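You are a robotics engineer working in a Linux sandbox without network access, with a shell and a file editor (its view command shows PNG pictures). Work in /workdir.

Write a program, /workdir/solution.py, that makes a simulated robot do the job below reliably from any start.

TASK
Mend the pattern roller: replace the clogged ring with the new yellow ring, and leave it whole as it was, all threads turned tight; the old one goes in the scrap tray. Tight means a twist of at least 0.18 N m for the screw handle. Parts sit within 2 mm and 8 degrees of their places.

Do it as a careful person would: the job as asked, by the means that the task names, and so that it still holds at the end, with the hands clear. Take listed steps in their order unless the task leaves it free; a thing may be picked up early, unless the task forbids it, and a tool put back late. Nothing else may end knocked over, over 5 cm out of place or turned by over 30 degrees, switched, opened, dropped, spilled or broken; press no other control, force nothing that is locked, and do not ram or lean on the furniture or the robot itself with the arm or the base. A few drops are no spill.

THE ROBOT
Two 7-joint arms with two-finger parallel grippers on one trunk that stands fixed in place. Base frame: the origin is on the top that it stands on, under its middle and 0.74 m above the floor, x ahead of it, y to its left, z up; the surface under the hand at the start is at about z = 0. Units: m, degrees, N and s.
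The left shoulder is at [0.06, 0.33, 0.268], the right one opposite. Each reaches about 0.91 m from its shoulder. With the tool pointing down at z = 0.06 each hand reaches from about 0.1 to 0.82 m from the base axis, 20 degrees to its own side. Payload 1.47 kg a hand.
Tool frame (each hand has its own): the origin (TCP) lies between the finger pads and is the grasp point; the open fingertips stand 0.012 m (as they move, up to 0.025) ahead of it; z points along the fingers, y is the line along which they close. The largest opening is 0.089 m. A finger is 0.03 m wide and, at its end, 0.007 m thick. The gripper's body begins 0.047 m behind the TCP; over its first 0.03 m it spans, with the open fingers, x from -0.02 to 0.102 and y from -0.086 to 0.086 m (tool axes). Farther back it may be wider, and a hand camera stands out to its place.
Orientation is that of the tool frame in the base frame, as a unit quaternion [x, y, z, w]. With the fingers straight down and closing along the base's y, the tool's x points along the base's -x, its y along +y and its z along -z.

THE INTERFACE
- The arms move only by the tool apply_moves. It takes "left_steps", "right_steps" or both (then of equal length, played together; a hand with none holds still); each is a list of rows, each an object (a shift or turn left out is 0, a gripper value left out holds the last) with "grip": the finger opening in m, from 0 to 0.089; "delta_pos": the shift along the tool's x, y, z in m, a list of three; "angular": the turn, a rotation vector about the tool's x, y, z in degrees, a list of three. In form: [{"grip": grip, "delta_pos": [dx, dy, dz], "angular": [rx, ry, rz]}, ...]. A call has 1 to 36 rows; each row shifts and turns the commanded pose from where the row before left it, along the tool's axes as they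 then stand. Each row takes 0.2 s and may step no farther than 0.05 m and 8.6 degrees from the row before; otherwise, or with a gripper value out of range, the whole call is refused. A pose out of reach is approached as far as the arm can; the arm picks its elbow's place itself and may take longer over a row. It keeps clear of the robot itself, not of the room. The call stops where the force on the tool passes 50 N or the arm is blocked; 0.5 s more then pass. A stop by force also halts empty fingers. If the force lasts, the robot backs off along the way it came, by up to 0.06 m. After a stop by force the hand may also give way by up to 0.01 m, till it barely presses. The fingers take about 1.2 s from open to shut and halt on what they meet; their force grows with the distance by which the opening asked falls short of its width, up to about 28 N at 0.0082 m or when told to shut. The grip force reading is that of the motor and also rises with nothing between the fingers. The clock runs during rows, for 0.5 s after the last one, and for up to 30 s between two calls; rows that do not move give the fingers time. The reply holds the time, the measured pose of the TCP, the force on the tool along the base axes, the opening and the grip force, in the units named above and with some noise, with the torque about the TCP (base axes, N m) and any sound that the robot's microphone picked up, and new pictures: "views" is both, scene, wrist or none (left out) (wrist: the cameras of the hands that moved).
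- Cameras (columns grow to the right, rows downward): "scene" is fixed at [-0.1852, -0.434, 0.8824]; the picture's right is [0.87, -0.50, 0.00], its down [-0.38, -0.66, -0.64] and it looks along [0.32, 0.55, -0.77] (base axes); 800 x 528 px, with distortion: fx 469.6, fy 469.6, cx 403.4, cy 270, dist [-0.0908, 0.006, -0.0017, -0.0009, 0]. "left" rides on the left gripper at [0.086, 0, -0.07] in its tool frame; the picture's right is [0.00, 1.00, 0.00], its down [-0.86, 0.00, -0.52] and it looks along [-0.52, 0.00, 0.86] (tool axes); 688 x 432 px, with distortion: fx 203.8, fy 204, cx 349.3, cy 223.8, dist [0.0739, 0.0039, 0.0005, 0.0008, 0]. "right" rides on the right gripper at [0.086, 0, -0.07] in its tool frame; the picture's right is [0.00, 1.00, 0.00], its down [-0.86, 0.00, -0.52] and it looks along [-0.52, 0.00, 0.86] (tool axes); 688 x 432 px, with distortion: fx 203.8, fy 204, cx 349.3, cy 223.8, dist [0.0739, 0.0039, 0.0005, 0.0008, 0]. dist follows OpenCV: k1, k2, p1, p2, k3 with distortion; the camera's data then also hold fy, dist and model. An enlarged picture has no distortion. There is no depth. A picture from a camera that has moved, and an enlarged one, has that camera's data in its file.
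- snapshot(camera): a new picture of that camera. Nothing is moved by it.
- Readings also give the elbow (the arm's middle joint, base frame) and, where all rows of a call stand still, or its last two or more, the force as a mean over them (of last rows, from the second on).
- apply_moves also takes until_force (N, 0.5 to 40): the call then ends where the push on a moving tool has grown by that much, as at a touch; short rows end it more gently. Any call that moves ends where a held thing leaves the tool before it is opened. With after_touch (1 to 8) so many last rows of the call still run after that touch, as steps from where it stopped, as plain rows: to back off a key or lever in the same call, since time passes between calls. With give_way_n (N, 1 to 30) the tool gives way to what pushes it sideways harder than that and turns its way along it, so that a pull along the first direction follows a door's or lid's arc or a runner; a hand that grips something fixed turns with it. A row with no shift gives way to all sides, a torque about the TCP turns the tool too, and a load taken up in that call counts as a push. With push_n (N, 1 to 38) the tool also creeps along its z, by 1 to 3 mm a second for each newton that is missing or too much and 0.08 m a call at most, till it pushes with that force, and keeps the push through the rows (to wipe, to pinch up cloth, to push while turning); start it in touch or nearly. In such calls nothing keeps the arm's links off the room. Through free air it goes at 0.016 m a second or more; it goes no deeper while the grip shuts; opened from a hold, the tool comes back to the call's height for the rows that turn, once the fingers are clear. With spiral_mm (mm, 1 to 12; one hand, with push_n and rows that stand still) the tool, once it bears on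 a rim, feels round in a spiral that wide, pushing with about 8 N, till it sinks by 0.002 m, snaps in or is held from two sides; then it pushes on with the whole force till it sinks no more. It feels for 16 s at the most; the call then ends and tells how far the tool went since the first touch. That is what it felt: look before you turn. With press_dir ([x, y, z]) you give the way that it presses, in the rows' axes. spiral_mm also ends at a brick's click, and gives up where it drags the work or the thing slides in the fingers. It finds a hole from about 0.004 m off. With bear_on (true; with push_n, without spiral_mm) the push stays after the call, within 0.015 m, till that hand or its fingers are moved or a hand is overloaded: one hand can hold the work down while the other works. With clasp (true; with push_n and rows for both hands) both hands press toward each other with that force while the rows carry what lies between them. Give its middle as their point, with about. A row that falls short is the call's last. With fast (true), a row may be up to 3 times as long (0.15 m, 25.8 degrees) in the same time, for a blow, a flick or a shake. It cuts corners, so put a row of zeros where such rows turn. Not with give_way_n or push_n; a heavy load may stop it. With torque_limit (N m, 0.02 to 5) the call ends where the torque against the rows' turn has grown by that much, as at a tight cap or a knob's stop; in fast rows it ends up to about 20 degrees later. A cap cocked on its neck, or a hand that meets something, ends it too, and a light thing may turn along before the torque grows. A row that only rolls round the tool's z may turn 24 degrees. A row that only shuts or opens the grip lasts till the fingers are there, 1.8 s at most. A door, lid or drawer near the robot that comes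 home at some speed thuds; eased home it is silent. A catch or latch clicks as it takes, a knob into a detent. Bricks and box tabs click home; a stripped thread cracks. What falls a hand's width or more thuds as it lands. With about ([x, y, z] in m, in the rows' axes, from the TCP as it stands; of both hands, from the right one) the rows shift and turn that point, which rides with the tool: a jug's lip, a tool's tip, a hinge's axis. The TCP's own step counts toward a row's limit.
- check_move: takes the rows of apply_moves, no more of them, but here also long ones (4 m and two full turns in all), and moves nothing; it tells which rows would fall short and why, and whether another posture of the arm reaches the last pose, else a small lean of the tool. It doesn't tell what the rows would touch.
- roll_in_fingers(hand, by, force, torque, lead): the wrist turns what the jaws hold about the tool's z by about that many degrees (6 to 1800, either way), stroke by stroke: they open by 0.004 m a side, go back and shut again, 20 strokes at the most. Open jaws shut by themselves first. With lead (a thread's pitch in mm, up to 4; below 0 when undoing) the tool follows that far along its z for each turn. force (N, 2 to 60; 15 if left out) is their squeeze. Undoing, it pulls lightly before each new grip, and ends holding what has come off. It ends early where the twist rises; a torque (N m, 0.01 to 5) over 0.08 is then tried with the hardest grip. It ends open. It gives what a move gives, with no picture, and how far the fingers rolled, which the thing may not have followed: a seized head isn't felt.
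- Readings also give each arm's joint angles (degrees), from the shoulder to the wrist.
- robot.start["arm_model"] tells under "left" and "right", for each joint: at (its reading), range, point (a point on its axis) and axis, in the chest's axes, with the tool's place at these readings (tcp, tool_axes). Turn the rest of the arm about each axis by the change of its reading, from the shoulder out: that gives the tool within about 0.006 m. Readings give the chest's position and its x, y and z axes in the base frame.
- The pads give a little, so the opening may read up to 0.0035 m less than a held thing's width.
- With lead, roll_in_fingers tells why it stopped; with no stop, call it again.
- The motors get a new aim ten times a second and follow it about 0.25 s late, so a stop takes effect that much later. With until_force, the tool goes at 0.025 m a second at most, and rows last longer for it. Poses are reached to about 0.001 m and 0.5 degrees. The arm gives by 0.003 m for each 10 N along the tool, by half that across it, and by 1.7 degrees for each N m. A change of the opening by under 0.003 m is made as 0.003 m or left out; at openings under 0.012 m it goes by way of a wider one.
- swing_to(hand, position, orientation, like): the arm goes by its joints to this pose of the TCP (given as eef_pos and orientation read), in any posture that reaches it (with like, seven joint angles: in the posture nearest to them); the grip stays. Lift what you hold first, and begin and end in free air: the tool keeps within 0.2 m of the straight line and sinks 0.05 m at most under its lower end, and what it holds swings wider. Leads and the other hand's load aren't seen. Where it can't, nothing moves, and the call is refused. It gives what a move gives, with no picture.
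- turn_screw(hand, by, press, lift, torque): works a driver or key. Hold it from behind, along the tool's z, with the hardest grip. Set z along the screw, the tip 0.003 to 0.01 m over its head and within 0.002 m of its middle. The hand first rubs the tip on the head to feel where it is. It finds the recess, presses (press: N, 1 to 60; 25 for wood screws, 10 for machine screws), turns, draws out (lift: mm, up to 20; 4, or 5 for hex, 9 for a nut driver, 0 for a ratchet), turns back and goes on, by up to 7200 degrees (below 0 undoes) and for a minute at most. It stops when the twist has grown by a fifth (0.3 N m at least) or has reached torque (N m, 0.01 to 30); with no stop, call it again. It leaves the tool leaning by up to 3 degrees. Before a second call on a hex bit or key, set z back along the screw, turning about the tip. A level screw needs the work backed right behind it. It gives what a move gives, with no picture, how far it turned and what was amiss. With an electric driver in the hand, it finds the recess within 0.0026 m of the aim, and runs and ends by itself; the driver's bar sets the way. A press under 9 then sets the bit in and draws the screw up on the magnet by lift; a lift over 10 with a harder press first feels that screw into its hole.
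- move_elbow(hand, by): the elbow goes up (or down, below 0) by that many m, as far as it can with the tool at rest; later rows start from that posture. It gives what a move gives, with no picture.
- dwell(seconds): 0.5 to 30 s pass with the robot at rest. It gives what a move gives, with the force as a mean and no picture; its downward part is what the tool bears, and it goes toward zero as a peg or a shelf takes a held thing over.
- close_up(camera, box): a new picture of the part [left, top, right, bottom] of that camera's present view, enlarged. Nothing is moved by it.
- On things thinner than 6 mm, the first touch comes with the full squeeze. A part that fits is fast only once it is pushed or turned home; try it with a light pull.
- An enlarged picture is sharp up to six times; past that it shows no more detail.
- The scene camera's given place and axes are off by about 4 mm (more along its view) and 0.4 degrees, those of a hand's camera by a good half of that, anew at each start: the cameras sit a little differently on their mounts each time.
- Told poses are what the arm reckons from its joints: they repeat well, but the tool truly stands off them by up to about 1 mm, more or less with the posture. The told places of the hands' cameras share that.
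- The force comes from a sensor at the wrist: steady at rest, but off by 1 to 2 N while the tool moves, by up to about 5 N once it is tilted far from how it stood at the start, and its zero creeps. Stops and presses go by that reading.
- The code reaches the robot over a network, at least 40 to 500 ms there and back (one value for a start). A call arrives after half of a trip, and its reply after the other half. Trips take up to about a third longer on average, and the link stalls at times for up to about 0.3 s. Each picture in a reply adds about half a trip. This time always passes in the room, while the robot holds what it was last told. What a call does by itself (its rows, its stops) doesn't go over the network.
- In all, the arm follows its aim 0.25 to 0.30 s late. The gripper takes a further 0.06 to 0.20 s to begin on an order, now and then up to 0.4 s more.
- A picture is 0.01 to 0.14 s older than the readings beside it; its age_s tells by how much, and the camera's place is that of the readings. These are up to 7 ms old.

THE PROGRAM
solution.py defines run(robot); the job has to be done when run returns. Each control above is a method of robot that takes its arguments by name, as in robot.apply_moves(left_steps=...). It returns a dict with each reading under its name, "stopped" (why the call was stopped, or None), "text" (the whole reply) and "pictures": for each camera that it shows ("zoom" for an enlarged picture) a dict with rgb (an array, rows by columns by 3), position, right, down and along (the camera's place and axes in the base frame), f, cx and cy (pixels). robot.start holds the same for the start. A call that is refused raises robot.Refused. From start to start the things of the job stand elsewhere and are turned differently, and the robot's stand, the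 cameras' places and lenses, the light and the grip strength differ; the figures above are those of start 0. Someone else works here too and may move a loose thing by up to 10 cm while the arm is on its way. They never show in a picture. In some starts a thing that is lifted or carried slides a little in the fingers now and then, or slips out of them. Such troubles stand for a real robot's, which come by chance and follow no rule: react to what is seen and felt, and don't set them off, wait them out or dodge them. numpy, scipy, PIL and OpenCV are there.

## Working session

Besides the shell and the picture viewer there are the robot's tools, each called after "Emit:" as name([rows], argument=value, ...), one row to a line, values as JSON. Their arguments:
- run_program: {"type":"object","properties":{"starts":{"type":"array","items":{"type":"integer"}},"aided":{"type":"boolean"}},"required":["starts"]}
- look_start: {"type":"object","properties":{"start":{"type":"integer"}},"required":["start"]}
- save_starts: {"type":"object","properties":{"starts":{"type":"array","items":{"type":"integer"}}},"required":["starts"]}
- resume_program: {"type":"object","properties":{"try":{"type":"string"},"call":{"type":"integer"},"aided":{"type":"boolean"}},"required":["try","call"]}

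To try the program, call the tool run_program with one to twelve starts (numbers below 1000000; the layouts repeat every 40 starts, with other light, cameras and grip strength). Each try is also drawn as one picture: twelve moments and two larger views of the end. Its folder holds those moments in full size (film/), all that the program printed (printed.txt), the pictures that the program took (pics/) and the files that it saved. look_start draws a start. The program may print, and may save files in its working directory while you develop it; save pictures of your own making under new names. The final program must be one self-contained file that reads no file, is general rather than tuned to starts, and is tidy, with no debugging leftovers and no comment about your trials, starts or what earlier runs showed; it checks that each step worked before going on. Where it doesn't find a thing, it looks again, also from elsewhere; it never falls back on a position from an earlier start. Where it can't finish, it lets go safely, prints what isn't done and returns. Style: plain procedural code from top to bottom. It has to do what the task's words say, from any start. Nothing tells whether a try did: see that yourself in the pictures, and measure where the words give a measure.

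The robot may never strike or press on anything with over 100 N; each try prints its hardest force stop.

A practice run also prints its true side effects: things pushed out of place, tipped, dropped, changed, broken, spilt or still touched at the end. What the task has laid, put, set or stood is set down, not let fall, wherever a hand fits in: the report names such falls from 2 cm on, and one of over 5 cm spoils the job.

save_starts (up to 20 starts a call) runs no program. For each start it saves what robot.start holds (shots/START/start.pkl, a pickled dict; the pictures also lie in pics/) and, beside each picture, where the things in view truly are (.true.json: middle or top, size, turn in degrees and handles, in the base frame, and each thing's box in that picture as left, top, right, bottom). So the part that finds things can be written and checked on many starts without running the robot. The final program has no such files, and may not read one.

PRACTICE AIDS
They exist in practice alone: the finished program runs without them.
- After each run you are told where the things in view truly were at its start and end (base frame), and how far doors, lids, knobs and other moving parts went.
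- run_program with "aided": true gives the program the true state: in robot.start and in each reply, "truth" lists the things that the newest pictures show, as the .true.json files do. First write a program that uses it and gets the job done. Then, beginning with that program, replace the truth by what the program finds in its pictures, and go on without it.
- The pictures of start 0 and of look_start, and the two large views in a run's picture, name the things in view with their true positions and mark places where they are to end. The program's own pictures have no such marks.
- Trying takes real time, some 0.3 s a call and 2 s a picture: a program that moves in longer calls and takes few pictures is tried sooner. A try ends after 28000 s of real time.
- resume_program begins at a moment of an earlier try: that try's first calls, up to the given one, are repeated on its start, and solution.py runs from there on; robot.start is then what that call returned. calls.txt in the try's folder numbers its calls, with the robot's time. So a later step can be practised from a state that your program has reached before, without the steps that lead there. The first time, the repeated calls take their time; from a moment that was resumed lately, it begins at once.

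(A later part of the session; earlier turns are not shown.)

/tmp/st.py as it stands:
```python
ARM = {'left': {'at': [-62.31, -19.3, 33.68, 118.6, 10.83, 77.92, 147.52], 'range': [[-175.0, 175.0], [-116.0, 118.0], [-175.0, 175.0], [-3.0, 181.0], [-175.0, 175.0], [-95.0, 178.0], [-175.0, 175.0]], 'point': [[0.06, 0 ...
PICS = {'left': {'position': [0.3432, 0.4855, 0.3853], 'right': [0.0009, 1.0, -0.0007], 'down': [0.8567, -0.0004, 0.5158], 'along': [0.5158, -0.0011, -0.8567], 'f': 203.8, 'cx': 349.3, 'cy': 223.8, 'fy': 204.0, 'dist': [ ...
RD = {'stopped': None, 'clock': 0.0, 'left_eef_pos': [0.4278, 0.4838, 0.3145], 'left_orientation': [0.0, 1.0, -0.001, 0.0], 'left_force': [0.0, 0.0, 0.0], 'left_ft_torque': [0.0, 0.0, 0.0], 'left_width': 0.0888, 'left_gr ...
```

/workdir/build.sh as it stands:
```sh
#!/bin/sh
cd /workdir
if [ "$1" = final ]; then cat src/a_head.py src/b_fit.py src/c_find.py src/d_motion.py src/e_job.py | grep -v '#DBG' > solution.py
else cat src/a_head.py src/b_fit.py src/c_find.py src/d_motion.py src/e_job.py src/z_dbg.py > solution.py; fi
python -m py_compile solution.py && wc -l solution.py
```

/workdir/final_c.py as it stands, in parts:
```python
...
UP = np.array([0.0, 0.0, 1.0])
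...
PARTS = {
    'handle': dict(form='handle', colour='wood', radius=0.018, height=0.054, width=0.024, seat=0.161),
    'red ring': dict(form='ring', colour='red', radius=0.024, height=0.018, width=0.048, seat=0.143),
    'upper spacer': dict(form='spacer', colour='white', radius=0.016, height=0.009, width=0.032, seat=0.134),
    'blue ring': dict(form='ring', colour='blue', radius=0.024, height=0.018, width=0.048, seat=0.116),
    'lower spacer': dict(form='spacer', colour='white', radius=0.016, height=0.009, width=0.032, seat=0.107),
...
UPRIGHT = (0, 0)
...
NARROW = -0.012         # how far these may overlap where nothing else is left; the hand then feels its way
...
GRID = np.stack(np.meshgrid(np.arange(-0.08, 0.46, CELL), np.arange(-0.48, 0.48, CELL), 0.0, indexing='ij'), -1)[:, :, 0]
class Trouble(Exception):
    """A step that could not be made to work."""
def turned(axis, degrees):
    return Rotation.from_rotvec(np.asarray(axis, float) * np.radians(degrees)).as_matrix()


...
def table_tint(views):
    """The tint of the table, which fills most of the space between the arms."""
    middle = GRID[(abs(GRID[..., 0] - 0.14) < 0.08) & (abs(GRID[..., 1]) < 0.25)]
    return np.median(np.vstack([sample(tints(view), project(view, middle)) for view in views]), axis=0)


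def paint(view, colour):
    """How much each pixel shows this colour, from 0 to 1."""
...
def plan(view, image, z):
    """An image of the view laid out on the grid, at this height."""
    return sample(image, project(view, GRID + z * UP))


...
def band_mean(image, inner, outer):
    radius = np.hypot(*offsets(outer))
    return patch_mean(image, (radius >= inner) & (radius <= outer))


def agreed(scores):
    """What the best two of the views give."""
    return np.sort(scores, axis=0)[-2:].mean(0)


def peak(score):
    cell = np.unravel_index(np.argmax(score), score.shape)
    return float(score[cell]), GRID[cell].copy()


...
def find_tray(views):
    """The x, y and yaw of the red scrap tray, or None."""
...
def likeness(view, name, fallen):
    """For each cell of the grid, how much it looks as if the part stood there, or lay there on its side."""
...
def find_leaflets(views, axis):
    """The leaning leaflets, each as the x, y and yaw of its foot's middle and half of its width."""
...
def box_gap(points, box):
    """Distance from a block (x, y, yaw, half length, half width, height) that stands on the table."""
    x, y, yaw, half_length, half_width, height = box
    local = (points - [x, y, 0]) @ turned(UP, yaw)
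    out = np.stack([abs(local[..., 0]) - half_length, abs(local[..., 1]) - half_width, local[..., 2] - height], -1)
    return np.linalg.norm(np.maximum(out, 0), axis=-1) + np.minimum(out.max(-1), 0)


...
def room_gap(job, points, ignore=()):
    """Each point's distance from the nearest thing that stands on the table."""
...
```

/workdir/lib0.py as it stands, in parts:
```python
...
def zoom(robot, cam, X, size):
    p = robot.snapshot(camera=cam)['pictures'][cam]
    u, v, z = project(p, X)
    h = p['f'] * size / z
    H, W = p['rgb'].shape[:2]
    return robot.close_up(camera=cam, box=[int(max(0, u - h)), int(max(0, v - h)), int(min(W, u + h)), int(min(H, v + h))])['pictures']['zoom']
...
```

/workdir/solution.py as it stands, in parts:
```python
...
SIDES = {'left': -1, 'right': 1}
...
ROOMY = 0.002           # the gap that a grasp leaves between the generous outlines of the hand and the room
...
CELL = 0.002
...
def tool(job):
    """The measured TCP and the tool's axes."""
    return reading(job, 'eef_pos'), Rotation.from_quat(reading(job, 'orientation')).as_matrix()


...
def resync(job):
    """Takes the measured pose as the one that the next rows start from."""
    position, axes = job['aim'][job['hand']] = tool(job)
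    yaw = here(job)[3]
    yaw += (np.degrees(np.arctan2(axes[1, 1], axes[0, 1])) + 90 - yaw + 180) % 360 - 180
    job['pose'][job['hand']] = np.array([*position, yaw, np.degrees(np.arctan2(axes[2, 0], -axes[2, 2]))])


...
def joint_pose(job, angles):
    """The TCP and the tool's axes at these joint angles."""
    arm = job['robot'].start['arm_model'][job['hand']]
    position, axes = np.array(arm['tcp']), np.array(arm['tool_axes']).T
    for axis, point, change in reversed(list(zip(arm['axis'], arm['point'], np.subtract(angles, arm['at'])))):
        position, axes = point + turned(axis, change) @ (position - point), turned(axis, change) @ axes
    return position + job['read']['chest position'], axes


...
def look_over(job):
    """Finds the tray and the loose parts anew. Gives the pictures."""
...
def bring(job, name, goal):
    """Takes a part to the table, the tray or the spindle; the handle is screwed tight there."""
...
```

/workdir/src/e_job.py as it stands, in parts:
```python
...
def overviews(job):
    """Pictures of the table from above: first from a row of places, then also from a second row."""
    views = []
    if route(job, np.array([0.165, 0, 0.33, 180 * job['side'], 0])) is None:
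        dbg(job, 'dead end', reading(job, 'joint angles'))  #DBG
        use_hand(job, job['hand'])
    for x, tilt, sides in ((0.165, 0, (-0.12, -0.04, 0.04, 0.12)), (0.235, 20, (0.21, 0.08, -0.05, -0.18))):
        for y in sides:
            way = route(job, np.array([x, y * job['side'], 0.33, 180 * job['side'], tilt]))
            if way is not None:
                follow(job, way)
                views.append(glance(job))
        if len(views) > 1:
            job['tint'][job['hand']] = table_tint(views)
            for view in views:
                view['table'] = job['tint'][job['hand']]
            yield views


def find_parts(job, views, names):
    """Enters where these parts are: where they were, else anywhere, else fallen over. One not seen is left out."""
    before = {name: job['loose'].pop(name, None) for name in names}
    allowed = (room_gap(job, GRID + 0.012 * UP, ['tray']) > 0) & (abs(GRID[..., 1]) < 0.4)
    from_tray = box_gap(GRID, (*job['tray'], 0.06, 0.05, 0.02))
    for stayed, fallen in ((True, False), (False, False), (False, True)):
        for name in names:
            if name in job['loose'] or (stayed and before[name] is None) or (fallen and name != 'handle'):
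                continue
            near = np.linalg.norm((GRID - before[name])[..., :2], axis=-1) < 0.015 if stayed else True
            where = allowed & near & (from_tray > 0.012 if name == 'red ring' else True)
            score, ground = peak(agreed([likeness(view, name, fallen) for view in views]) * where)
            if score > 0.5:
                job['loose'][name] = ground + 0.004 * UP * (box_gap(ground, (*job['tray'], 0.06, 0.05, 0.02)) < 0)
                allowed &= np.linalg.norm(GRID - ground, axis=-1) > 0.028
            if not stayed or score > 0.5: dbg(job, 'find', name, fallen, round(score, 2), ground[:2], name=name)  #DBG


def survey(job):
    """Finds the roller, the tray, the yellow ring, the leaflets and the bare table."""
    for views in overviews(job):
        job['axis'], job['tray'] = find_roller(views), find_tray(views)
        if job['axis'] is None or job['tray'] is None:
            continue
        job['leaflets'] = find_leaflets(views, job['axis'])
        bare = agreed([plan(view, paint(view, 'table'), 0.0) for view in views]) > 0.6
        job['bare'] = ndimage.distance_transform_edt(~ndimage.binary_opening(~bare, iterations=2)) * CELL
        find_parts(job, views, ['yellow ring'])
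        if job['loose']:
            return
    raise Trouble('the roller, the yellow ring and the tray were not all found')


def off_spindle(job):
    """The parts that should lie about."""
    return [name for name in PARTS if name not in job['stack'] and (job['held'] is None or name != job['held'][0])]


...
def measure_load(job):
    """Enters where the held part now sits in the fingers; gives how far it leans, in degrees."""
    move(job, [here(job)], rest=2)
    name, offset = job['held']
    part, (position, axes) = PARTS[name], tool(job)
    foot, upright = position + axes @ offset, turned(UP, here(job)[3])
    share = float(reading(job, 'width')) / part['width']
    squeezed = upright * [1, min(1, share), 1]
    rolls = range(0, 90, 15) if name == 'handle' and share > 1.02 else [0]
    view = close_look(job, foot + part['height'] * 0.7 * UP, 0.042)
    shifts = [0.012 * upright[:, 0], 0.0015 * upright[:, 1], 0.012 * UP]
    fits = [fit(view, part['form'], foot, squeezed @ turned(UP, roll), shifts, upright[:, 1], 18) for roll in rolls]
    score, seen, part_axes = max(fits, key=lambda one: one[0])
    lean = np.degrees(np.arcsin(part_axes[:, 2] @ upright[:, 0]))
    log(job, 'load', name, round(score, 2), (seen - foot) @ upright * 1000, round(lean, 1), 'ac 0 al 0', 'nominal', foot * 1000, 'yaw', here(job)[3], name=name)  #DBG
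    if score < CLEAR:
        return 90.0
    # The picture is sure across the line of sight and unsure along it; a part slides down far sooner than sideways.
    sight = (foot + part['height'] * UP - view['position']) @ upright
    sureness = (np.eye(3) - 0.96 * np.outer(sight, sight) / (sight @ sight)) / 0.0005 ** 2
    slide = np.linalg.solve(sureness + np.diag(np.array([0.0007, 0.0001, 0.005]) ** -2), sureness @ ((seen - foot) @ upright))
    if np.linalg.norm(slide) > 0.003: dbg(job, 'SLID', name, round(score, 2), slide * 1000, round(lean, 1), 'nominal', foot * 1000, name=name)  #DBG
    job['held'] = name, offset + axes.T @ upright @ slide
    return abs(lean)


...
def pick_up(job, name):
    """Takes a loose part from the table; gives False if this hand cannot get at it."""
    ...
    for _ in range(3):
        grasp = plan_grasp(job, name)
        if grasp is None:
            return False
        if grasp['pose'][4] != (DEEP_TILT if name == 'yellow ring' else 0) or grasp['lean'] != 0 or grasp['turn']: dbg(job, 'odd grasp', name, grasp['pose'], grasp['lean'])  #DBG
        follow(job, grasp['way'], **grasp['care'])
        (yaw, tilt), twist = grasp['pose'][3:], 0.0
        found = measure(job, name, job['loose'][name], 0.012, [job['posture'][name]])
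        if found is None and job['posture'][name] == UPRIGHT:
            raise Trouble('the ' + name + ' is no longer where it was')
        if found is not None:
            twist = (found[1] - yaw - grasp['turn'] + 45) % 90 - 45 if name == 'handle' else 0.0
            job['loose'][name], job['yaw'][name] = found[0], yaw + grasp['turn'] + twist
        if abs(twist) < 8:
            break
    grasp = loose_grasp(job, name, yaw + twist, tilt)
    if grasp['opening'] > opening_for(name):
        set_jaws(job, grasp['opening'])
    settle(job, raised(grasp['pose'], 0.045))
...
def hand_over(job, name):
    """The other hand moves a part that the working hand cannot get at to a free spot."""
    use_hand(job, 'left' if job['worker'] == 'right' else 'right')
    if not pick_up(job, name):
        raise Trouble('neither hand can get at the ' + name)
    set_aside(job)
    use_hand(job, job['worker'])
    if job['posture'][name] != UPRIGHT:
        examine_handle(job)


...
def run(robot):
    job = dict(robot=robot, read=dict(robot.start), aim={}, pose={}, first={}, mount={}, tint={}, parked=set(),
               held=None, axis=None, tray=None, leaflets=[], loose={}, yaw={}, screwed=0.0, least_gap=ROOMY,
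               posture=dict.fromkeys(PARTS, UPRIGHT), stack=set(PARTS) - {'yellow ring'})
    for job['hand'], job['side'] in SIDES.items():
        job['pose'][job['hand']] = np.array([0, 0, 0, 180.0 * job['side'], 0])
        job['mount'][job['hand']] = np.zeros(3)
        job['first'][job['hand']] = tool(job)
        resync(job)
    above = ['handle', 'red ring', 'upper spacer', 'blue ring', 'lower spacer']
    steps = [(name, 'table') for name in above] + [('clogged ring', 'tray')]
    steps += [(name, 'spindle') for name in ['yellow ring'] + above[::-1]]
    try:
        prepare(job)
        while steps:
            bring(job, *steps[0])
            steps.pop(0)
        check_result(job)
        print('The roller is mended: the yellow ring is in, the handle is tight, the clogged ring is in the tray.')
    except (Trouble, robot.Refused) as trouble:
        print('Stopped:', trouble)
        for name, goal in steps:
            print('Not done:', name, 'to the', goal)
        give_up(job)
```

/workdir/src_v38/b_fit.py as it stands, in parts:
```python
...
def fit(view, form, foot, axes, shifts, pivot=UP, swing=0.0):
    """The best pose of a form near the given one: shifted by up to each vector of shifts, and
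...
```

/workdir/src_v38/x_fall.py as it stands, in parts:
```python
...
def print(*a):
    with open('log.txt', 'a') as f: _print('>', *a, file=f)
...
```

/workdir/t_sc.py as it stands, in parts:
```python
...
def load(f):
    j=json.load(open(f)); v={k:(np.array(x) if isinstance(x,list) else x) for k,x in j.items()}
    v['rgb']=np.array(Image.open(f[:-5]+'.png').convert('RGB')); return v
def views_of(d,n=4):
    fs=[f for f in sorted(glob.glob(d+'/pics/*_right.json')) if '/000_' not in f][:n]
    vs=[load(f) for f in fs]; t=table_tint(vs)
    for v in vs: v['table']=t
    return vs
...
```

View /tmp/m.png

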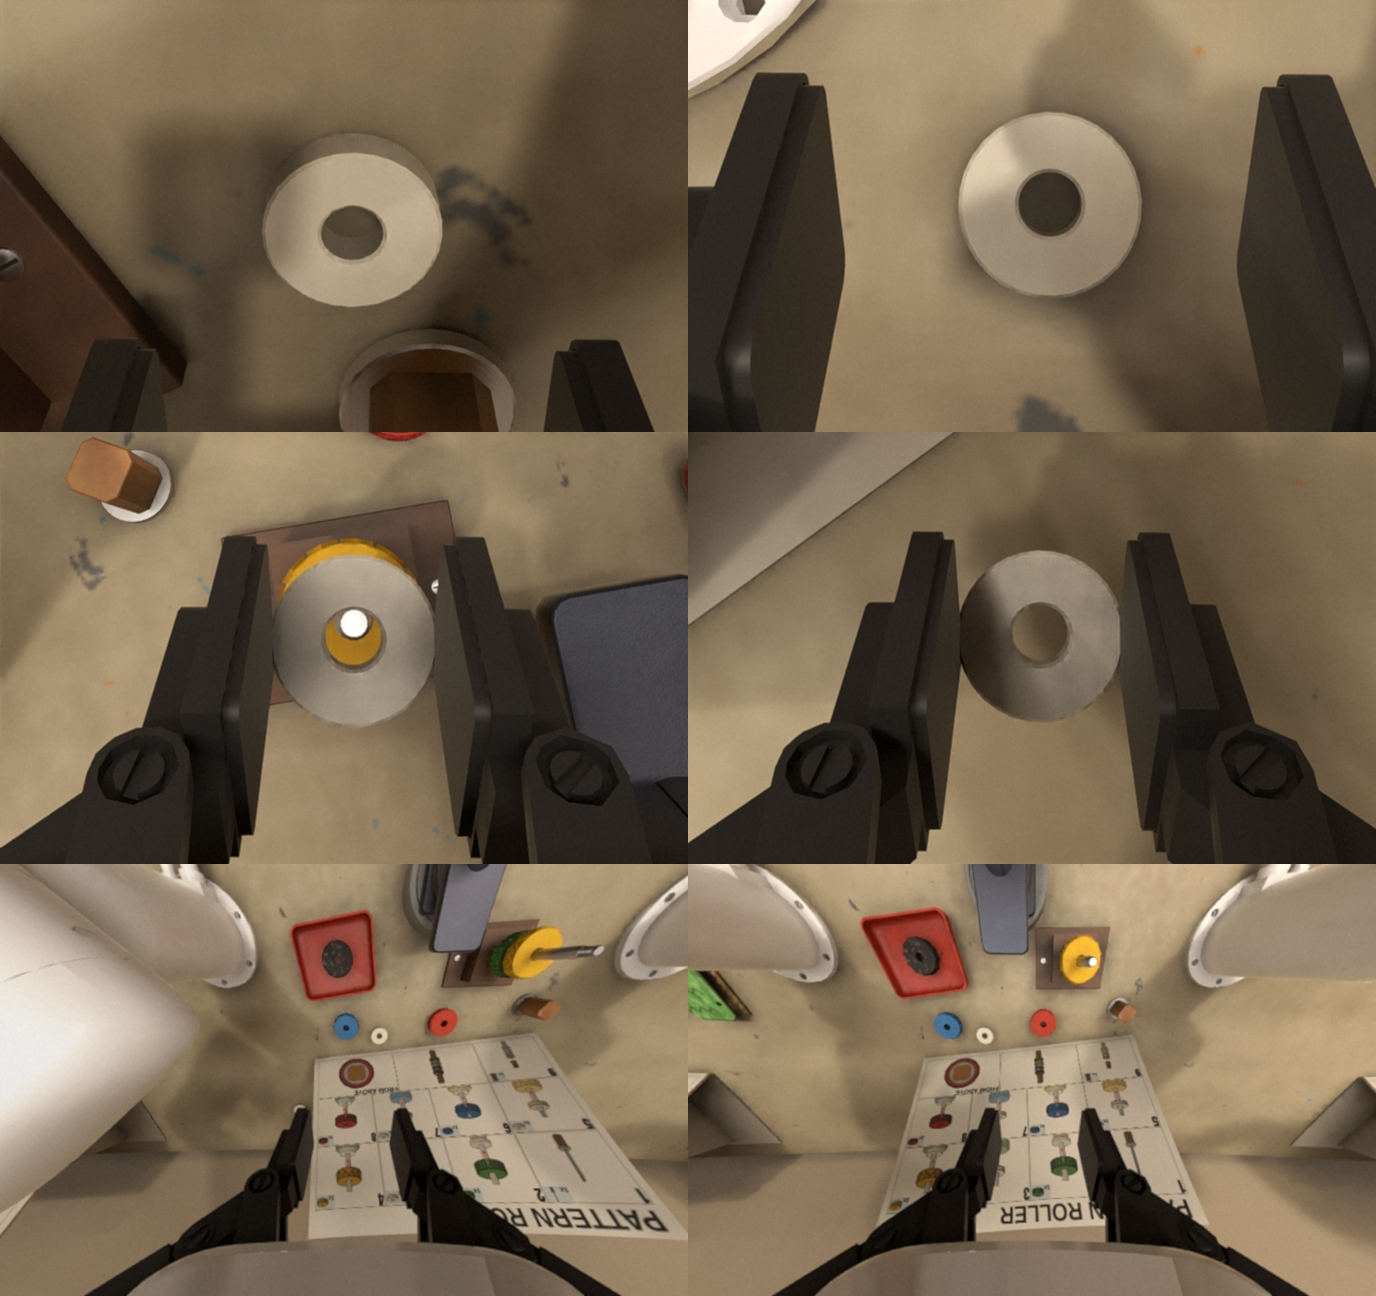

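```bash
cd /workdir; cat src/b_fit.py; cat > t83.py <<'EOF'
from t_sc import *
d='runs/046_start83'
vs=[load(f'{d}/pics/{n}_right.json') for n in (450,454,458,463)]
t=table_tint(vs)
for v in vs: v['table']=t
v0=views_of(d)
ax=np.array([0.08,0.09,0]); lf=find_leaflets(v0,ax); print(lf)
job=dict(leaflets=lf,tray=(0.081,-0.144,9),axis=ax,stack={'yellow ring'},loose={},posture=dict.fromkeys(PARTS,UPRIGHT))
allowed = (room_gap(job, GRID + 0.012 * UP, ['tray']) > 0) & (abs(GRID[..., 1]) < 0.4)
sc=agreed([likeness(v,'lower spacer',False) for v in vs])*allowed
for i in range(6):
    s,g=peak(sc); print(round(s,2),g); sc*=np.linalg.norm(GRID-g,axis=-1)>0.03
c=np.unravel_index(np.argmin(np.linalg.norm(GRID-[0.385,-0.239,0],axis=-1)),GRID.shape[:2])
print([likeness(v,'lower spacer',False)[c].round(2) for v in vs],[band_mean(plan(v,paint(v,'table'),0.0),0,0.012)[c].round(2) for v in vs])
v=load(f'{d}/pics/424_zoom.json'); v['table']=t
yaw=np.degrees(np.arctan2(v['right'][1],v['right'][0]))+90; print(yaw)
up=turned(UP,yaw)
for k in range(3):
  foot=np.array([0.08,0.09,0.192])+np.random.randn(3)*0.001
  s,seen,axes=fit(v,'spacer',foot,up*[1,0.97,1],[0.012*up[:,0],0.0015*up[:,1],0.012*UP],up[:,1],18)
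  print(s,seen,np.degrees(np.arcsin(axes[:,2]@up[:,0])))
for lean in range(-18,19,3):
  s,seen,axes=fit(v,'spacer',foot,turned(up[:,1],lean)@(up*[1,0.97,1]),[0.012*up[:,0],0.0015*up[:,1],0.012*UP],up[:,1],0)
  print(lean,round(s,3),seen)
EOF
python3 t83.py
```

```text
# ---------------------------------------------------------------- fitting shapes to pictures

def project(view, points):
    """Pixels of points of the base frame, with the lens's distortion."""
    d = np.asarray(points, float) - view['position']
    depth = np.maximum(d @ view['along'], 1e-3)
    x, y = np.clip(d @ view['right'] / depth, -4, 4), np.clip(d @ view['down'] / depth, -4, 4)
    k1, k2, p1, p2 = view.get('dist', np.zeros(5))[:4]
    r2 = x * x + y * y
    gain = 1 + k1 * r2 + k2 * r2 * r2
    u = x * gain + 2 * p1 * x * y + p2 * (r2 + 2 * x * x)
    v = y * gain + 2 * p2 * x * y + p1 * (r2 + 2 * y * y)
    return np.stack([view['cx'] + view['f'] * u, view['cy'] + view.get('fy', view['f']) * v], -1)


def sample(image, pixels):
    """The image's values at pixels (an array ending in an axis of two); zero outside."""
    flat = pixels.reshape(-1, 2).astype(np.float32)
    padded = np.pad(flat, ((0, -len(flat) % 1024), (0, 0))).reshape(-1, 1024, 2)
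    values = cv2.remap(image, padded, None, cv2.INTER_LINEAR)
    return values.reshape(-1, *image.shape[2:])[:len(flat)].reshape(pixels.shape[:-1] + image.shape[2:])


def thin_edges(view):
    """One-pixel edges as doubled-angle vectors, of nearly one length for faint and strong ones."""
    if 'edges' not in view:
        image = cv2.GaussianBlur(np.log(view['rgb'].astype(np.float32) + 12), (0, 0), 1.3)
        gx, gy = (cv2.Sobel(image, cv2.CV_32F, *d, scale=1 / 8) for d in ((1, 0), (0, 1)))
        a, b = (gx * gx - gy * gy).sum(-1), 2 * (gx * gy).sum(-1)
        size, angle = np.hypot(a, b) ** 0.5, np.arctan2(b, a) / 2
        grid = np.dstack(np.meshgrid(np.arange(size.shape[1]), np.arange(size.shape[0])))
        step = np.dstack([np.cos(angle), np.sin(angle)])
        ridge = (size >= sample(size, grid + step)) & (size > sample(size, grid - step))
        floor = max(3 * np.median(size), 0.012)
        weight = ridge * size ** 2 / (size ** 2 + floor ** 2)
        view['edges'] = np.dstack([weight * np.cos(2 * angle), weight * np.sin(2 * angle)]).astype(np.float32)
    return view['edges']


def circle(radius, z, count):
    a = np.arange(count) * 2 * np.pi / count
    return np.column_stack([radius * np.cos(a), radius * np.sin(a), np.full(count, z), -np.sin(a), np.cos(a), 0 * a])


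def segment(start, end, count):
    start, end = np.array(start, float), np.array(end, float)
    along = (end - start) / np.linalg.norm(end - start)
    return np.column_stack([start + np.outer((np.arange(count) + 0.5) / count, end - start), np.tile(along, (count, 1))])


def outline(form):
    """Points (from the foot's middle) and directions of a form's sharp edges."""
    if form == 'ring':
        return np.vstack([circle(0.0224, 0.0175, 72), circle(0.0055, 0.0175, 36)])
    if form == 'spacer':
        return np.vstack([circle(0.0159, 0.009, 64), circle(0.0055, 0.009, 32)])
    edges = [circle(0.0174, 0.006, 72), circle(0.0179, 0.0003, 72)]
    if form == 'roller':
        edges.append(circle(0.024, -0.0015, 72))
    for quarter in range(4):
        a, b, c = (turned(UP, 90 * quarter) @ p for p in ([0.0117, -0.008, 0], [0.0117, 0.008, 0], [0.008, 0.0117, 0]))
        for z in (0.0061, 0.0536):
            edges += [segment(a + z * UP, b + z * UP, 10), segment(b + z * UP, c + z * UP, 3)]
        edges += [segment(p + 0.006 * UP, p + 0.053 * UP, 12) for p in (a, b)]
    return np.vstack(edges)


def in_sight(form, points, eye):
    """Which points of a form its own body does not hide from the eye (both in the form's frame)."""
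    if form in ('ring', 'spacer'):
        return np.ones(len(points), bool)
    rays = (eye - points) / np.linalg.norm(eye - points, axis=1, keepdims=True)
    x, y, z = np.moveaxis(points[:, None] + rays[:, None] * np.arange(0.001, 0.07, 0.001)[:, None], -1, 0)
    shaft = (np.maximum(abs(x), abs(y)) < 0.0114) & (abs(x) + abs(y) < 0.0192) & (z > 0) & (z < 0.053)
    collar = (np.hypot(x, y) < 0.0172) & (z > 0) & (z < 0.0056)
    return ~(shaft | collar).any(1)


def agreement(view, field, form, feet, axes):
    """For each foot, the share of the form's visible edges that the picture shows."""
    edges = outline(form)
    edges = edges[in_sight(form, edges[:, :3], (view['position'] - feet.mean(0)) @ axes)]
    points = feet[:, None] + edges[:, :3] @ axes.T
    pixels = project(view, points)
    du, dv = np.moveaxis(project(view, points + 0.0005 * edges[:, 3:] @ axes.T) - pixels, -1, 0)
    found = sample(field, pixels)
    match = (found[..., 0] * (dv * dv - du * du) - found[..., 1] * 2 * du * dv) / (du * du + dv * dv + 1e-9)
    return np.clip(match, -0.2, 1).mean(1)


def fit(view, form, foot, axes, shifts, pivot=UP, swing=0.0):
    """The best pose of a form near the given one: shifted by up to each vector of shifts, and
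    turned about pivot through its middle by up to swing degrees. Gives (score, foot, axes)."""
    shifts = np.array(shifts, float)
    reach = np.linalg.norm(shifts, axis=1)
    middle = UP * outline(form)[:, 2].max() / 2
    scale = view['f'] / ((foot - view['position']) @ view['along'])
    leads = [(0.0, np.asarray(foot, float), axes)]
    for blur, keep in ((0.001, 4), (0.0005, 2), (0.00025, 1), (0.0001, 1)):
        sigma = max(blur * scale, 1.0)
        field = cv2.GaussianBlur(thin_edges(view), (0, 0), sigma) * sigma * 2.5
        step, turn = 1.3 * blur, 3000 * blur
        grid = np.array(list(itertools.product(*(np.arange(-np.ceil(r / step), r / step + 1) for r in reach))))
        grid = grid * step @ (shifts / np.linalg.norm(shifts, axis=1, keepdims=True))
        trials = []
        for _, foot, axes in leads:
            for angle in np.arange(-np.ceil(swing / turn), swing / turn + 0.999) * turn:
                new = turned(pivot, angle) @ axes
                feet = foot + (axes - new) @ middle + grid
                scores = agreement(view, field, form, feet, new)
                trials += [(scores[i], feet[i], new) for i in np.argsort(-scores)[:keep]]
        leads = sorted(trials, key=lambda trial: -trial[0])[:keep]
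        reach, swing = np.minimum(reach, 1.2 * step), min(swing, 1.2 * turn)
    return leads[0]

[(np.float64(0.22079266103138812), np.float64(0.02815420616494318), 7, np.float64(0.22708159472872652))]
1.0 [ 0.198 -0.062  0.   ]
0.57 [-0.006  0.048  0.   ]
0.54 [ 0.448 -0.124  0.   ]
0.53 [ 0.446 -0.236  0.   ]
0.52 [0.446 0.136 0.   ]
0.52 [ 0.446 -0.204  0.   ]
[np.float32(0.06), np.float32(-0.04), np.float32(0.14), np.float32(0.25)] [np.float32(0.4), np.float32(1.0), np.float32(1.0), np.float32(1.0)]
-9.863598048532424
0.6260435228493174 [0.081 0.089 0.191] -4.05
0.6689822051169408 [0.079 0.089 0.191] 7.6499999999999995
0.7008436302825706 [0.078 0.089 0.192] 14.699999999999996
-18 0.459 [0.083 0.088 0.197]
-15 0.516 [0.082 0.088 0.196]
-12 0.563 [0.082 0.088 0.194]
-9 0.596 [0.081 0.088 0.193]
-6 0.627 [0.081 0.088 0.192]
-3 0.632 [0.081 0.089 0.191]
0 0.62 [0.08  0.089 0.19 ]
3 0.629 [0.08  0.089 0.19 ]
6 0.653 [0.08  0.089 0.191]
9 0.682 [0.079 0.089 0.191]
12 0.707 [0.079 0.089 0.191]
15 0.701 [0.078 0.089 0.192]
18 0.678 [0.078 0.089 0.193]
```

```bash
cd /workdir; cat runs/*/log.txt | grep " find " | python3 -c "
import sys,re,collections
d=collections.defaultdict(list)
for l in sys.stdin:
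    m=re.search(r'find (.*?) (True|False) ([-\d.]+) \[',l)
    if m: d[m.group(1),m.group(2)].append(float(m.group(3)))
import numpy as np
for k,v in sorted(d.items()):
    v=np.array(v); print(k,len(v),np.histogram(v,[-1,0.3,0.5,0.6,0.7,0.75,0.8,0.9,1.01])[0])
"; echo "bins: <.3 .3-.5 .5-.6 .6-.7 .7-.75 .75-.8 .8-.9 .9-1"; cat runs/*/log.txt | grep " load " | python3 -c "
import sys,re,collections
import numpy as np
d=collections.defaultdict(list)
for l in sys.stdin:
    m=re.search(r'load (.*?) ([\d.]+) \[.*?\] ([-\d.]+) ac',l)
    if m: d[m.group(1)].append((float(m.group(2)),abs(float(m.group(3)))))
for k,v in sorted(d.items()):
    v=np.array(v); print(k,len(v),'score',np.percentile(v[:,0],[0,1,5,50]).round(2),'lean',np.histogram(v[:,1],[0,2,4,5,6,7,10,30])[0])
"
```

```text
('blue ring', 'False') 33 [ 0  0  0  0  5  0  0 28]
('clogged ring', 'False') 295 [  0  10   0   0   0   0   6 279]
('clogged ring', 'True') 10 [0 0 0 0 0 2 8 0]
('handle', 'False') 282 [ 2 28 32 34 21 50 95 20]
('handle', 'True') 30 [ 0 10  7  9  0  1  0  3]
('lower spacer', 'False') 26 [ 0  0  0  0  0  0  0 26]
('red ring', 'False') 33 [ 0  0  0  0  0  0  0 33]
('upper spacer', 'False') 33 [ 0  0  0  0  0  0  0 33]
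('yellow ring', 'False') 73 [ 0  3  0  2  0  0  0 68]
('yellow ring', 'True') 3 [0 0 0 0 0 0 0 3]
bins: <.3 .3-.5 .5-.6 .6-.7 .7-.75 .75-.8 .8-.9 .9-1
blue ring 99 score [0.5  0.61 0.7  0.81] lean [99  0  0  0  0  0  0]
clogged ring 49 score [0.61 0.62 0.64 0.69] lean [33  9  2  0  1  4  0]
handle 227 score [0.19 0.25 0.41 0.49] lean [208  11   2   1   2   1   2]
lower spacer 100 score [0.49 0.53 0.55 0.66] lean [90 10  0  0  0  0  0]
red ring 97 score [0.65 0.66 0.7  0.77] lean [97  0  0  0  0  0  0]
upper spacer 97 score [0.52 0.52 0.55 0.65] lean [87 10  0  0  0  0  0]
yellow ring 51 score [0.59 0.61 0.66 0.73] lean [40  9  1  1  0  0  0]
```

```bash
cd /workdir; cp -r src src_v46; python3 - <<'EOF'
p='src/e_job.py'; s=open(p).read()
a=s.index('def find_parts'); b=s.index('def survey')
s=s[:a]+'''def near(places, reach):
    """The cells of the grid within reach of any of these places."""
    return np.any([np.linalg.norm((GRID - place)[..., :2], axis=-1) < reach for place in places], axis=0)


def seek(job, views, name, where, least, fallen=False):
    """Enters a part at the free cell that is most like it; gives whether that was like enough."""
    from_tray = box_gap(GRID, (*job['tray'], 0.06, 0.05, 0.02))
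    where = where & ~near(job['loose'].values(), 0.028) & (from_tray > 0.012 if name == 'red ring' else True)
    score, ground = peak(agreed([likeness(view, name, fallen) for view in views]) * where)
    if score > least:
        job['loose'][name] = ground + 0.004 * UP * (box_gap(ground, (*job['tray'], 0.06, 0.05, 0.02)) < 0)
    dbg(job, 'find', name, fallen, round(score, 2), ground[:2], least, name=name)  #DBG
    return score > least


def find_parts(job, views, before):
    """Enters where the parts are, given their former places or None; gives whether all of them show plainly.

    One that does not is taken to be hidden where it was, till a close look rules that out.
    Only then does a faint likeness count, or that of a fallen handle."""
    for name in before:
        job['loose'].pop(name, None)
    free = (room_gap(job, GRID + 0.012 * UP, ['tray']) > 0) & (abs(GRID[..., 1]) < 0.4)
    moved = [name for name, place in before.items() if place is None or not seek(job, views, name, free & near([place], 0.015), 0.5)]
    unseen = [name for name in moved if not seek(job, views, name, free, 0.5 if name == 'handle' else 0.75)]
    for name in unseen:
        if before[name] is not None and job['posture'][name] == UPRIGHT:
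            job['loose'][name] = before[name]
        else:
            seek(job, views, name, free & ~near(job['ruled_out'], 0.015), 0.5, fallen=name == 'handle')
    return not unseen


def rule_out(job, name):
    job['ruled_out'].append(job['loose'].pop(name))


'''+s[b:]
s=s.replace("find_parts(job, views, ['yellow ring'])","find_parts(job, views, {'yellow ring': None})")
s=s.replace('''    views = []
    for views in overviews(job):
        tray = find_tray(views)
        job['tray'] = tray or job['tray']
        find_parts(job, views, off_spindle(job))
        if tray and len(job['loose']) == len(off_spindle(job)):
            break
''','''    views, before = [], {name: job['loose'].get(name) for name in off_spindle(job)}
    for views in overviews(job):
        tray = find_tray(views)
        job['tray'] = tray or job['tray']
        if find_parts(job, views, before) and tray:
            break
''')
s=s.replace('''        if found is None and job['posture'][name] == UPRIGHT:
            raise Trouble''','''        if found is None and job['posture'][name] == UPRIGHT:
            rule_out(job, name)
            raise Trouble''')
s=s.replace('''    if not pick_up(job, name):
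        raise Trouble('neither hand''','''    if not pick_up(job, name):
        if job['least_gap'] == NARROW:
            rule_out(job, name)
        raise Trouble('neither hand''')
s=s.replace("leaflets=[], loose={}, yaw={},","leaflets=[], loose={}, ruled_out=[], yaw={},")
s=s.replace('''    fits = [fit(view, part['form'], foot, squeezed @ turned(UP, roll), shifts, upright[:, 1], 18) for roll in rolls]
    score, seen, part_axes = max(fits, key=lambda one: one[0])
''','''    free, level = (max((fit(view, part['form'], foot, squeezed @ turned(UP, roll), shifts, upright[:, 1], swing_by)
                        for roll in rolls), key=lambda one: one[0]) for swing_by in (18, 0))
    # A disc seen from straight above looks much the same at any small lean.
    score, seen, part_axes = level if name != 'handle' and level[0] > free[0] - 0.12 else free
    log(job, '  level/free', round(level[0], 2), round(free[0], 2), (level[1] - free[1]) * 1000)  #DBG
''')
open(p,'w').write(s)
EOF
grep -n "def measure_load" -A32 src/e_job.py; python3 -c "
import numpy as np
print(np.any([],axis=0), ~np.any([],axis=0))"
```

```text
215:def measure_load(job):
216-    """Enters where the held part now sits in the fingers; gives how far it leans, in degrees."""
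217-    move(job, [here(job)], rest=2)
218-    name, offset = job['held']
219-    part, (position, axes) = PARTS[name], tool(job)
220-    foot, upright = position + axes @ offset, turned(UP, here(job)[3])
221-    share = float(reading(job, 'width')) / part['width']
222-    squeezed = upright * [1, min(1, share), 1]
223-    rolls = range(0, 90, 15) if name == 'handle' and share > 1.02 else [0]
224-    view = close_look(job, foot + part['height'] * 0.7 * UP, 0.042)
225-    shifts = [0.012 * upright[:, 0], 0.0015 * upright[:, 1], 0.012 * UP]
226-    free, level = (max((fit(view, part['form'], foot, squeezed @ turned(UP, roll), shifts, upright[:, 1], swing_by)
227-                        for roll in rolls), key=lambda one: one[0]) for swing_by in (18, 0))
228-    # A disc seen from straight above looks much the same at any small lean.
229-    score, seen, part_axes = level if name != 'handle' and level[0] > free[0] - 0.12 else free
230-    log(job, '  level/free', round(level[0], 2), round(free[0], 2), (level[1] - free[1]) * 1000)  #DBG
231-    lean = np.degrees(np.arcsin(part_axes[:, 2] @ upright[:, 0]))
232-    log(job, 'load', name, round(score, 2), (seen - foot) @ upright * 1000, round(lean, 1), 'ac 0 al 0', 'nominal', foot * 1000, 'yaw', here(job)[3], name=name)  #DBG
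233-    if score < CLEAR:
234-        return 90.0
235-    # The picture is sure across the line of sight and unsure along it; a part slides down far sooner than sideways.
236-    sight = (foot + part['height'] * UP - view['position']) @ upright
237-    sureness = (np.eye(3) - 0.96 * np.outer(sight, sight) / (sight @ sight)) / 0.0005 ** 2
238-    slide = np.linalg.solve(sureness + np.diag(np.array([0.0007, 0.0001, 0.005]) ** -2), sureness @ ((seen - foot) @ upright))
239-    if np.linalg.norm(slide) > 0.003: dbg(job, 'SLID', name, round(score, 2), slide * 1000, round(lean, 1), 'nominal', foot * 1000, name=name)  #DBG
240-    job['held'] = name, offset + axes.T @ upright @ slide
241-    return abs(lean)
242-
243-
244-# ---------------------------------------------------------------- handling the parts
245-
246-def seat_of(job, name):
247-    """Where a part's foot comes to rest on the spindle; the handle's before it is screwed down."""
False True
```

```bash
cd /workdir; python3 - <<'EOF'
p='src/e_job.py'; s=open(p).read()
a=s.index("    free, level = (max("); b=s.index("    lean = np.degrees(np.arcsin(part_axes")
s=s[:a]+'''    sight = (foot + part['height'] * UP - view['position']) @ upright
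    face_on = name != 'handle' and abs(sight[0] / sight[2]) < 0.35     # a disc seen so does not show its lean
    fits = [fit(view, part['form'], foot, squeezed @ turned(UP, roll), shifts, upright[:, 1], 18 * (not face_on)) for roll in rolls]
    score, seen, part_axes = max(fits, key=lambda one: one[0])
'''+s[b:]
s=s.replace('''slides down far sooner than sideways.
    sight = (foot + part['height'] * UP - view['position']) @ upright
''','''slides down far sooner than sideways.
''')
open(p,'w').write(s)
EOF
./build.sh final; cat > t83.py <<'EOF'
from t_sc import *
import pickle, glob
d='runs/046_start83'
vs=[load(f'{d}/pics/{n}_right.json') for n in (450,454,458,463)]
t=table_tint(vs)
for v in vs: v['table']=t
ax=np.array([0.08,0.09,0]); lf=find_leaflets(views_of(d),ax)
job=dict(leaflets=lf,tray=(0.081,-0.144,9),axis=ax,stack={'yellow ring'},loose={},ruled_out=[],held=None,posture=dict.fromkeys(PARTS,UPRIGHT))
before={'handle':np.array([0.152,0.183,0]),'red ring':np.array([0.176,0.049,0]),'upper spacer':np.array([0.201,-0.064,0]),'blue ring':np.array([0.184,-0.129,0]),'lower spacer':np.array([0.385,-0.239,0]),'clogged ring':np.array([0.079,-0.142,0.004])}
print(find_parts(job,vs,before),job['loose'])
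rule_out(job,'lower spacer'); before['lower spacer']=None
print(find_parts(job,vs,before),job['loose']['lower spacer'])
rule_out(job,'lower spacer')
print(find_parts(job,vs,before),job['loose'].get('lower spacer'))
print(find_parts(job,vs,dict.fromkeys(before)),job['loose'])
# level against free fits on held rings seen face on
n=0
for f in sorted(glob.glob('runs/*/views.pkl')):
    with open(f,'rb') as h:
        while True:
            try: r=pickle.load(h)
            except EOFError: break
            if r['held'] is None or abs(r['pose'][4]-40)>2 or not r['truth'] or r['held'][0] not in ('yellow ring','clogged ring'): continue
            tr=[x for x in r['truth'] if x['name']==r['held'][0]]
            if not tr: continue
            v=dict(r['view'],rgb=cv2.imdecode(r['png'],1)); pos,axes=r['tool']; foot=pos+axes@r['held'][1]; up=turned(UP,r['pose'][3])
            if abs(tr[0]['centre'][2]-0.009-foot[2])>0.01: continue
            out=[]
            for sw in (18,0):
                s,seen,pa=fit(v,'ring',foot,up*[1,min(1,r['width']/0.048),1],[0.012*up[:,0],0.0015*up[:,1],0.012*UP],up[:,1],sw)
                out.append((round(s,2),((seen-np.array(tr[0]['centre']))@up*1000)[0].round(1)))
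            print(f[5:16],r['held'][0],tr[0]['tilt'],[tuple(map(float,o)) for o in out]); n+=1
    if n>24: break
EOF
python3 t83.py
```

```text
1447 solution.py
False {'handle': array([0.15 , 0.184, 0.   ]), 'red ring': array([0.172, 0.05 , 0.   ]), 'upper spacer': array([ 0.198, -0.062,  0.   ]), 'blue ring': array([ 0.178, -0.124,  0.   ]), 'clogged ring': array([ 0.076, -0.136,  0.004]), 'lower spacer': array([ 0.385, -0.239,  0.   ])}
False [-0.006  0.048  0.   ]
False [ 0.448 -0.124  0.   ]
False {'handle': array([0.15 , 0.184, 0.   ]), 'red ring': array([0.172, 0.05 , 0.   ]), 'upper spacer': array([ 0.198, -0.062,  0.   ]), 'blue ring': array([ 0.178, -0.124,  0.   ]), 'clogged ring': array([ 0.076, -0.136,  0.004]), 'lower spacer': array([ 0.448, -0.124,  0.   ])}
017_start0/ clogged ring 1 [(0.69, 0.9), (0.69, 0.6)]
017_start0/ yellow ring 1 [(0.63, -0.5), (0.63, -0.3)]
017_start10 clogged ring 0 [(0.73, 0.3), (0.72, -0.2)]
017_start10 yellow ring 3 [(0.76, 0.2), (0.76, 0.7)]
017_start10 yellow ring 3 [(0.71, 1.1), (0.65, -0.5)]
017_start13 clogged ring 0 [(0.7, 1.5), (0.66, 0.6)]
017_start13 yellow ring 1 [(0.74, 0.3), (0.73, 0.2)]
017_start15 clogged ring 0 [(0.65, 1.2), (0.64, 0.7)]
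017_start15 yellow ring 0 [(0.72, 1.0), (0.72, 0.8)]
017_start19 clogged ring 0 [(0.66, 3.0), (0.62, -0.1)]
017_start19 yellow ring 0 [(0.74, 1.1), (0.72, 0.5)]
017_start23 clogged ring 0 [(0.7, -0.5), (0.69, -0.2)]
017_start3/ clogged ring 1 [(0.68, 0.0), (0.68, 0.0)]
017_start30 clogged ring 1 [(0.7, 0.7), (0.69, 0.2)]
017_start4/ clogged ring 1 [(0.71, 1.7), (0.7, 1.3)]
017_start4/ yellow ring 0 [(0.72, 1.3), (0.72, 1.2)]
017_start7/ clogged ring 0 [(0.74, 0.9), (0.73, 0.3)]
017_start7/ yellow ring 0 [(0.72, 1.7), (0.71, 1.0)]
017_start8/ clogged ring 0 [(0.7, 2.1), (0.69, 1.6)]
017_start9/ clogged ring 0 [(0.71, 1.2), (0.7, 1.0)]
020_start10 clogged ring 0 [(0.73, -0.7), (0.73, -0.7)]
020_start10 yellow ring 0 [(0.78, 0.2), (0.75, -0.7)]
020_start17 clogged ring 1 [(0.69, -0.8), (0.69, -0.8)]
020_start17 yellow ring 0 [(0.72, 0.9), (0.71, 0.2)]
020_start23 clogged ring 0 [(0.69, -0.4), (0.68, -0.2)]
020_start23 yellow ring 0 [(0.72, -0.2), (0.7, -1.0)]
```

Emit:
save_starts(starts=[83])

```text
shots/83: start.pkl, pics/000_scene.true.json, pics/000_right.true.json, pics/000_left.true.json
```

```bash
cd /workdir; cat > mkres.sh <<'EOF'
#!/bin/sh
# mkres.sh START TESTFILE
cd /workdir
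python3 - $1 <<'EOP'
import pickle, sys, numpy as np
s=pickle.load(open('/workdir/shots/%s/start.pkl'%sys.argv[1],'rb'))
pics={h:{k:(np.asarray(v).tolist() if not isinstance(v,(str,dict)) else v) for k,v in s['pictures'][h].items() if k!='rgb'} for h in ('left','right')}
rd={k:v for k,v in s.items() if k not in ('pictures','text','arm_model','truth')}
open('/tmp/st.py','w').write('\nARM = '+repr(s['arm_model'])+'\nPICS = '+repr(pics)+'\nRD = '+repr(rd)+'''
def resumed(robot, axis, worker='right', yaw=100.0):
    now = dict(robot.start)
    robot.start['arm_model'] = ARM
    robot.start['pictures'] = {h: dict({k: (np.array(v) if isinstance(v, list) else v) for k, v in p.items()}, rgb=np.zeros((432, 688, 3), np.uint8)) for h, p in PICS.items()}
    job = dict(robot=robot, read=dict(RD), aim={}, pose={}, first={}, mount={}, tint={}, parked=set(SIDES) - {worker}, ruled_out=[],
               held=None, axis=np.array([*axis, 0.]), tray=None, leaflets=[], loose={}, yaw={'handle': 60.}, screwed=0.0, least_gap=ROOMY,
               posture=dict.fromkeys(PARTS, UPRIGHT), stack=set(), worker=worker, yellow_grasp=None)
    for job['hand'], job['side'] in SIDES.items():
        job['first'][job['hand']] = tool(job)
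    job['read'].update(now)
    for job['hand'], job['side'] in sorted(SIDES.items(), key=lambda a: a[0] == worker):
        job['pose'][job['hand']] = np.array([0, 0, 0, yaw * job['side'], 0])
        job['mount'][job['hand']] = np.zeros(3)
        resync(job)
    return job
def map_room(job):
    views = look_over(job)
    job['leaflets'] = find_leaflets(views, job['axis'])
    bare = agreed([plan(view, paint(view, 'table'), 0.0) for view in views]) > 0.6
    job['bare'] = ndimage.distance_transform_edt(~ndimage.binary_opening(~bare, iterations=2)) * CELL
''')
EOP
./build.sh; cat /tmp/st.py $2 >> solution.py
EOF
chmod +x mkres.sh; cat > /tmp/t.py <<'EOF'
def real_run(robot):
    job = resumed(robot, (0.0802, 0.0899), yaw=10)
    job['tray'] = (0.081, -0.144, 9.0); job['stack'] = {'yellow ring'}
    job['leaflets'] = [(0.2208, 0.028, 7, 0.227)]
    job['loose'] = {'handle':np.array([0.152,0.183,0]),'red ring':np.array([0.176,0.049,0]),'upper spacer':np.array([0.201,-0.064,0]),'blue ring':np.array([0.184,-0.129,0]),'lower spacer':np.array([0.385,-0.239,0]),'clogged ring':np.array([0.079,-0.142,0.004])}
    map_room(job)
    print(job['leaflets'], job['loose'], job['tray'])
    for name in ['lower spacer', 'blue ring']:
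        bring(job, name, 'spindle')
EOF
./mkres.sh 83 /tmp/t.py
```

```text
1514 solution.py
```

Emit:
resume_program(try="046_start83", call=398)

```text
start 83: the program ran to its end; ended at 872 s after 182 calls; force stops 0; side effects: none; picture: runs/048_start83/film.png
truly, at the start (base frame, m): green ring middle [0.08, 0.09, 0.071], turned -90.0 degrees; yellow ring middle [0.149, -0.03, 0.009], turned -128.0 degrees; blue ring middle [0.08, 0.09, 0.125], turned -90.0 degrees; red ring middle [0.08, 0.09, 0.152], turned -90.0 degrees; screw handle middle [0.08, 0.09, 0.188], turned -90.0 degrees; clogged ring middle [0.08, 0.09, 0.098], turned -90.0 degrees; scrap top [0.081, -0.144, 0.004], turned 99.0 degrees; pattern roller leaflet middle [0.321, 0.026, 0.133], turned -83.0 degrees
truly, at the end (base frame, m): green ring middle [0.08, 0.09, 0.071], turned -90.0 degrees; yellow ring middle [0.08, 0.09, 0.098], turned -137.0 degrees; blue ring middle [0.08, 0.09, 0.125], turned -177.0 degrees; spacer middle [0.201, -0.064, 0.005], turned -58.0 degrees; red ring middle [0.176, 0.049, 0.009], turned -27.0 degrees; screw handle middle [0.152, 0.183, 0.027], turned 60.0 degrees; clogged ring middle [0.079, -0.142, 0.013], turned -35.0 degrees; scrap top [0.081, -0.144, 0.004], turned 99.0 degrees; roller spindle middle [0.08, 0.09, 0.091], turned -90.0 degrees; pattern roller leaflet middle [0.321, 0.026, 0.133], turned -83.0 degrees; scrap tray middle [0.081, -0.144, 0.011], turned 99.0 degrees; oblong tile middle [0.1, 0.72, 0.006], turned -55.0 degrees; hangtag leaflet middle [0.389, 0.87, 0.133], turned -90.0 degrees; round tile middle [0.02, 0.72, 0.006], turned -90.0 degrees; arched tile middle [0.1, 0.65, 0.006], turned -110.0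 degrees; square tile middle [0.02, 0.65, 0.006], turned -65.0 degrees
[(np.float64(0.21926840396139005), np.float64(0.031227146220323507), 7, np.float64(0.22120779477581198))] {'handle': array([0.15 , 0.186, 0.   ]), 'red ring': array([0.172, 0.048, 0.   ]), 'upper spacer': array([ 0.196, -0.062,  0.   ]), 'blue ring': array([ 0.178, -0.124,  0.   ]), 'lower spacer': array([ 0.378, -0.238,  0.   ]), 'clogged ring': array([ 0.076, -0.136,  0.004])} (np.float64(0.07800000000000014), np.float64(-0.13999999999999968), 100)
odd grasp lower spacer [ 0.376 -0.245  0.03  75.    40.   ] 0
Looking again: the fingers did not close on the blue ring
   at 704.5 [  0.181  -0.128   0.026 210.      0.   ] None
Looking again: the fingers did not close on the blue ring
   at 745.6 [  0.181  -0.128   0.026 210.      0.   ] None
Looking again: the fingers did not close on the blue ring
   at 788.9 [  0.181  -0.128   0.026 210.      0.   ] None
```

```bash
cd /workdir; grep -v find runs/048_start83/log.txt | cut -c1-160; grep -v check runs/048_start83/calls.txt | awk '$2>690 && $2<710'; ls runs/048_start83/pics/*zoom.png; python3 - <<'EOF'
from PIL import Image
import glob
fs=sorted(glob.glob('/workdir/runs/048_start83/pics/*zoom.png'))[3:7]
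im=Image.new('RGB',(688*2,432*2))
for i,f in enumerate(fs): im.paste(Image.open(f).resize((688,432)),((i%2)*688,(i//2)*432))
im.save('/tmp/m.png')
EOF
```

```text
643s #35 odd grasp lower spacer [ 0.376 -0.245  0.03  75.    40.   ] 0
650s #38 measure lower spacer [0.814] [ 385.93  -237.675    0.   ] 0
670s #50 load lower spacer 0.59 [ 0.325 -0.65  -1.495] 0.0 ac 0 al 0 nominal [ 80.055  89.893 193.523] yaw 110.0
682s #56 threaded lower spacer 2.6 [-0.37 -0.22  0.83]
687s #60 measure lower spacer [0.724] [ 80.33  91.85 107.  ] 0
695s #65 measure blue ring [0.543] [ 180.86  -128.095    0.   ] 0
704s #69    at 704.5 [  0.181  -0.128   0.026 210.      0.   ] None
734s #93 measure blue ring [0.482] [ 180.86 -127.9     0.  ] 0
746s #100    at 745.6 [  0.181  -0.128   0.026 210.      0.   ] None
775s #124 measure blue ring [0.501] [ 180.6   -128.225    0.   ] 0
789s #131    at 788.9 [  0.181  -0.128   0.026 210.      0.   ] None
836s #160 measure blue ring [0.5] [ 180.405 -127.25     0.   ] 0
856s #172 load blue ring 0.77 [-0.425 -0.455 -1.559] -1.0 ac 0 al 0 nominal [ 79.886  89.901 192.298] yaw 150.0
867s #178 threaded blue ring 2.9 [-0.56  0.09  0.11]
872s #182 measure blue ring [0.398] [ 78.477  92.207 116.   ] 0
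461 694.0 s apply_moves
462 695.1 s apply_moves
463 695.2 s close_up
464 697.3 s apply_moves
465 699.9 s apply_moves
466 702.2 s apply_moves
467 704.5 s apply_moves
468 705.8 s apply_moves
469 708.5 s apply_moves
runs/048_start83/pics/486_zoom.png
runs/048_start83/pics/498_zoom.png
runs/048_start83/pics/509_zoom.png
runs/048_start83/pics/514_zoom.png
runs/048_start83/pics/543_zoom.png
runs/048_start83/pics/575_zoom.png
runs/048_start83/pics/612_zoom.png
runs/048_start83/pics/625_zoom.png
runs/048_start83/pics/635_zoom.png
```

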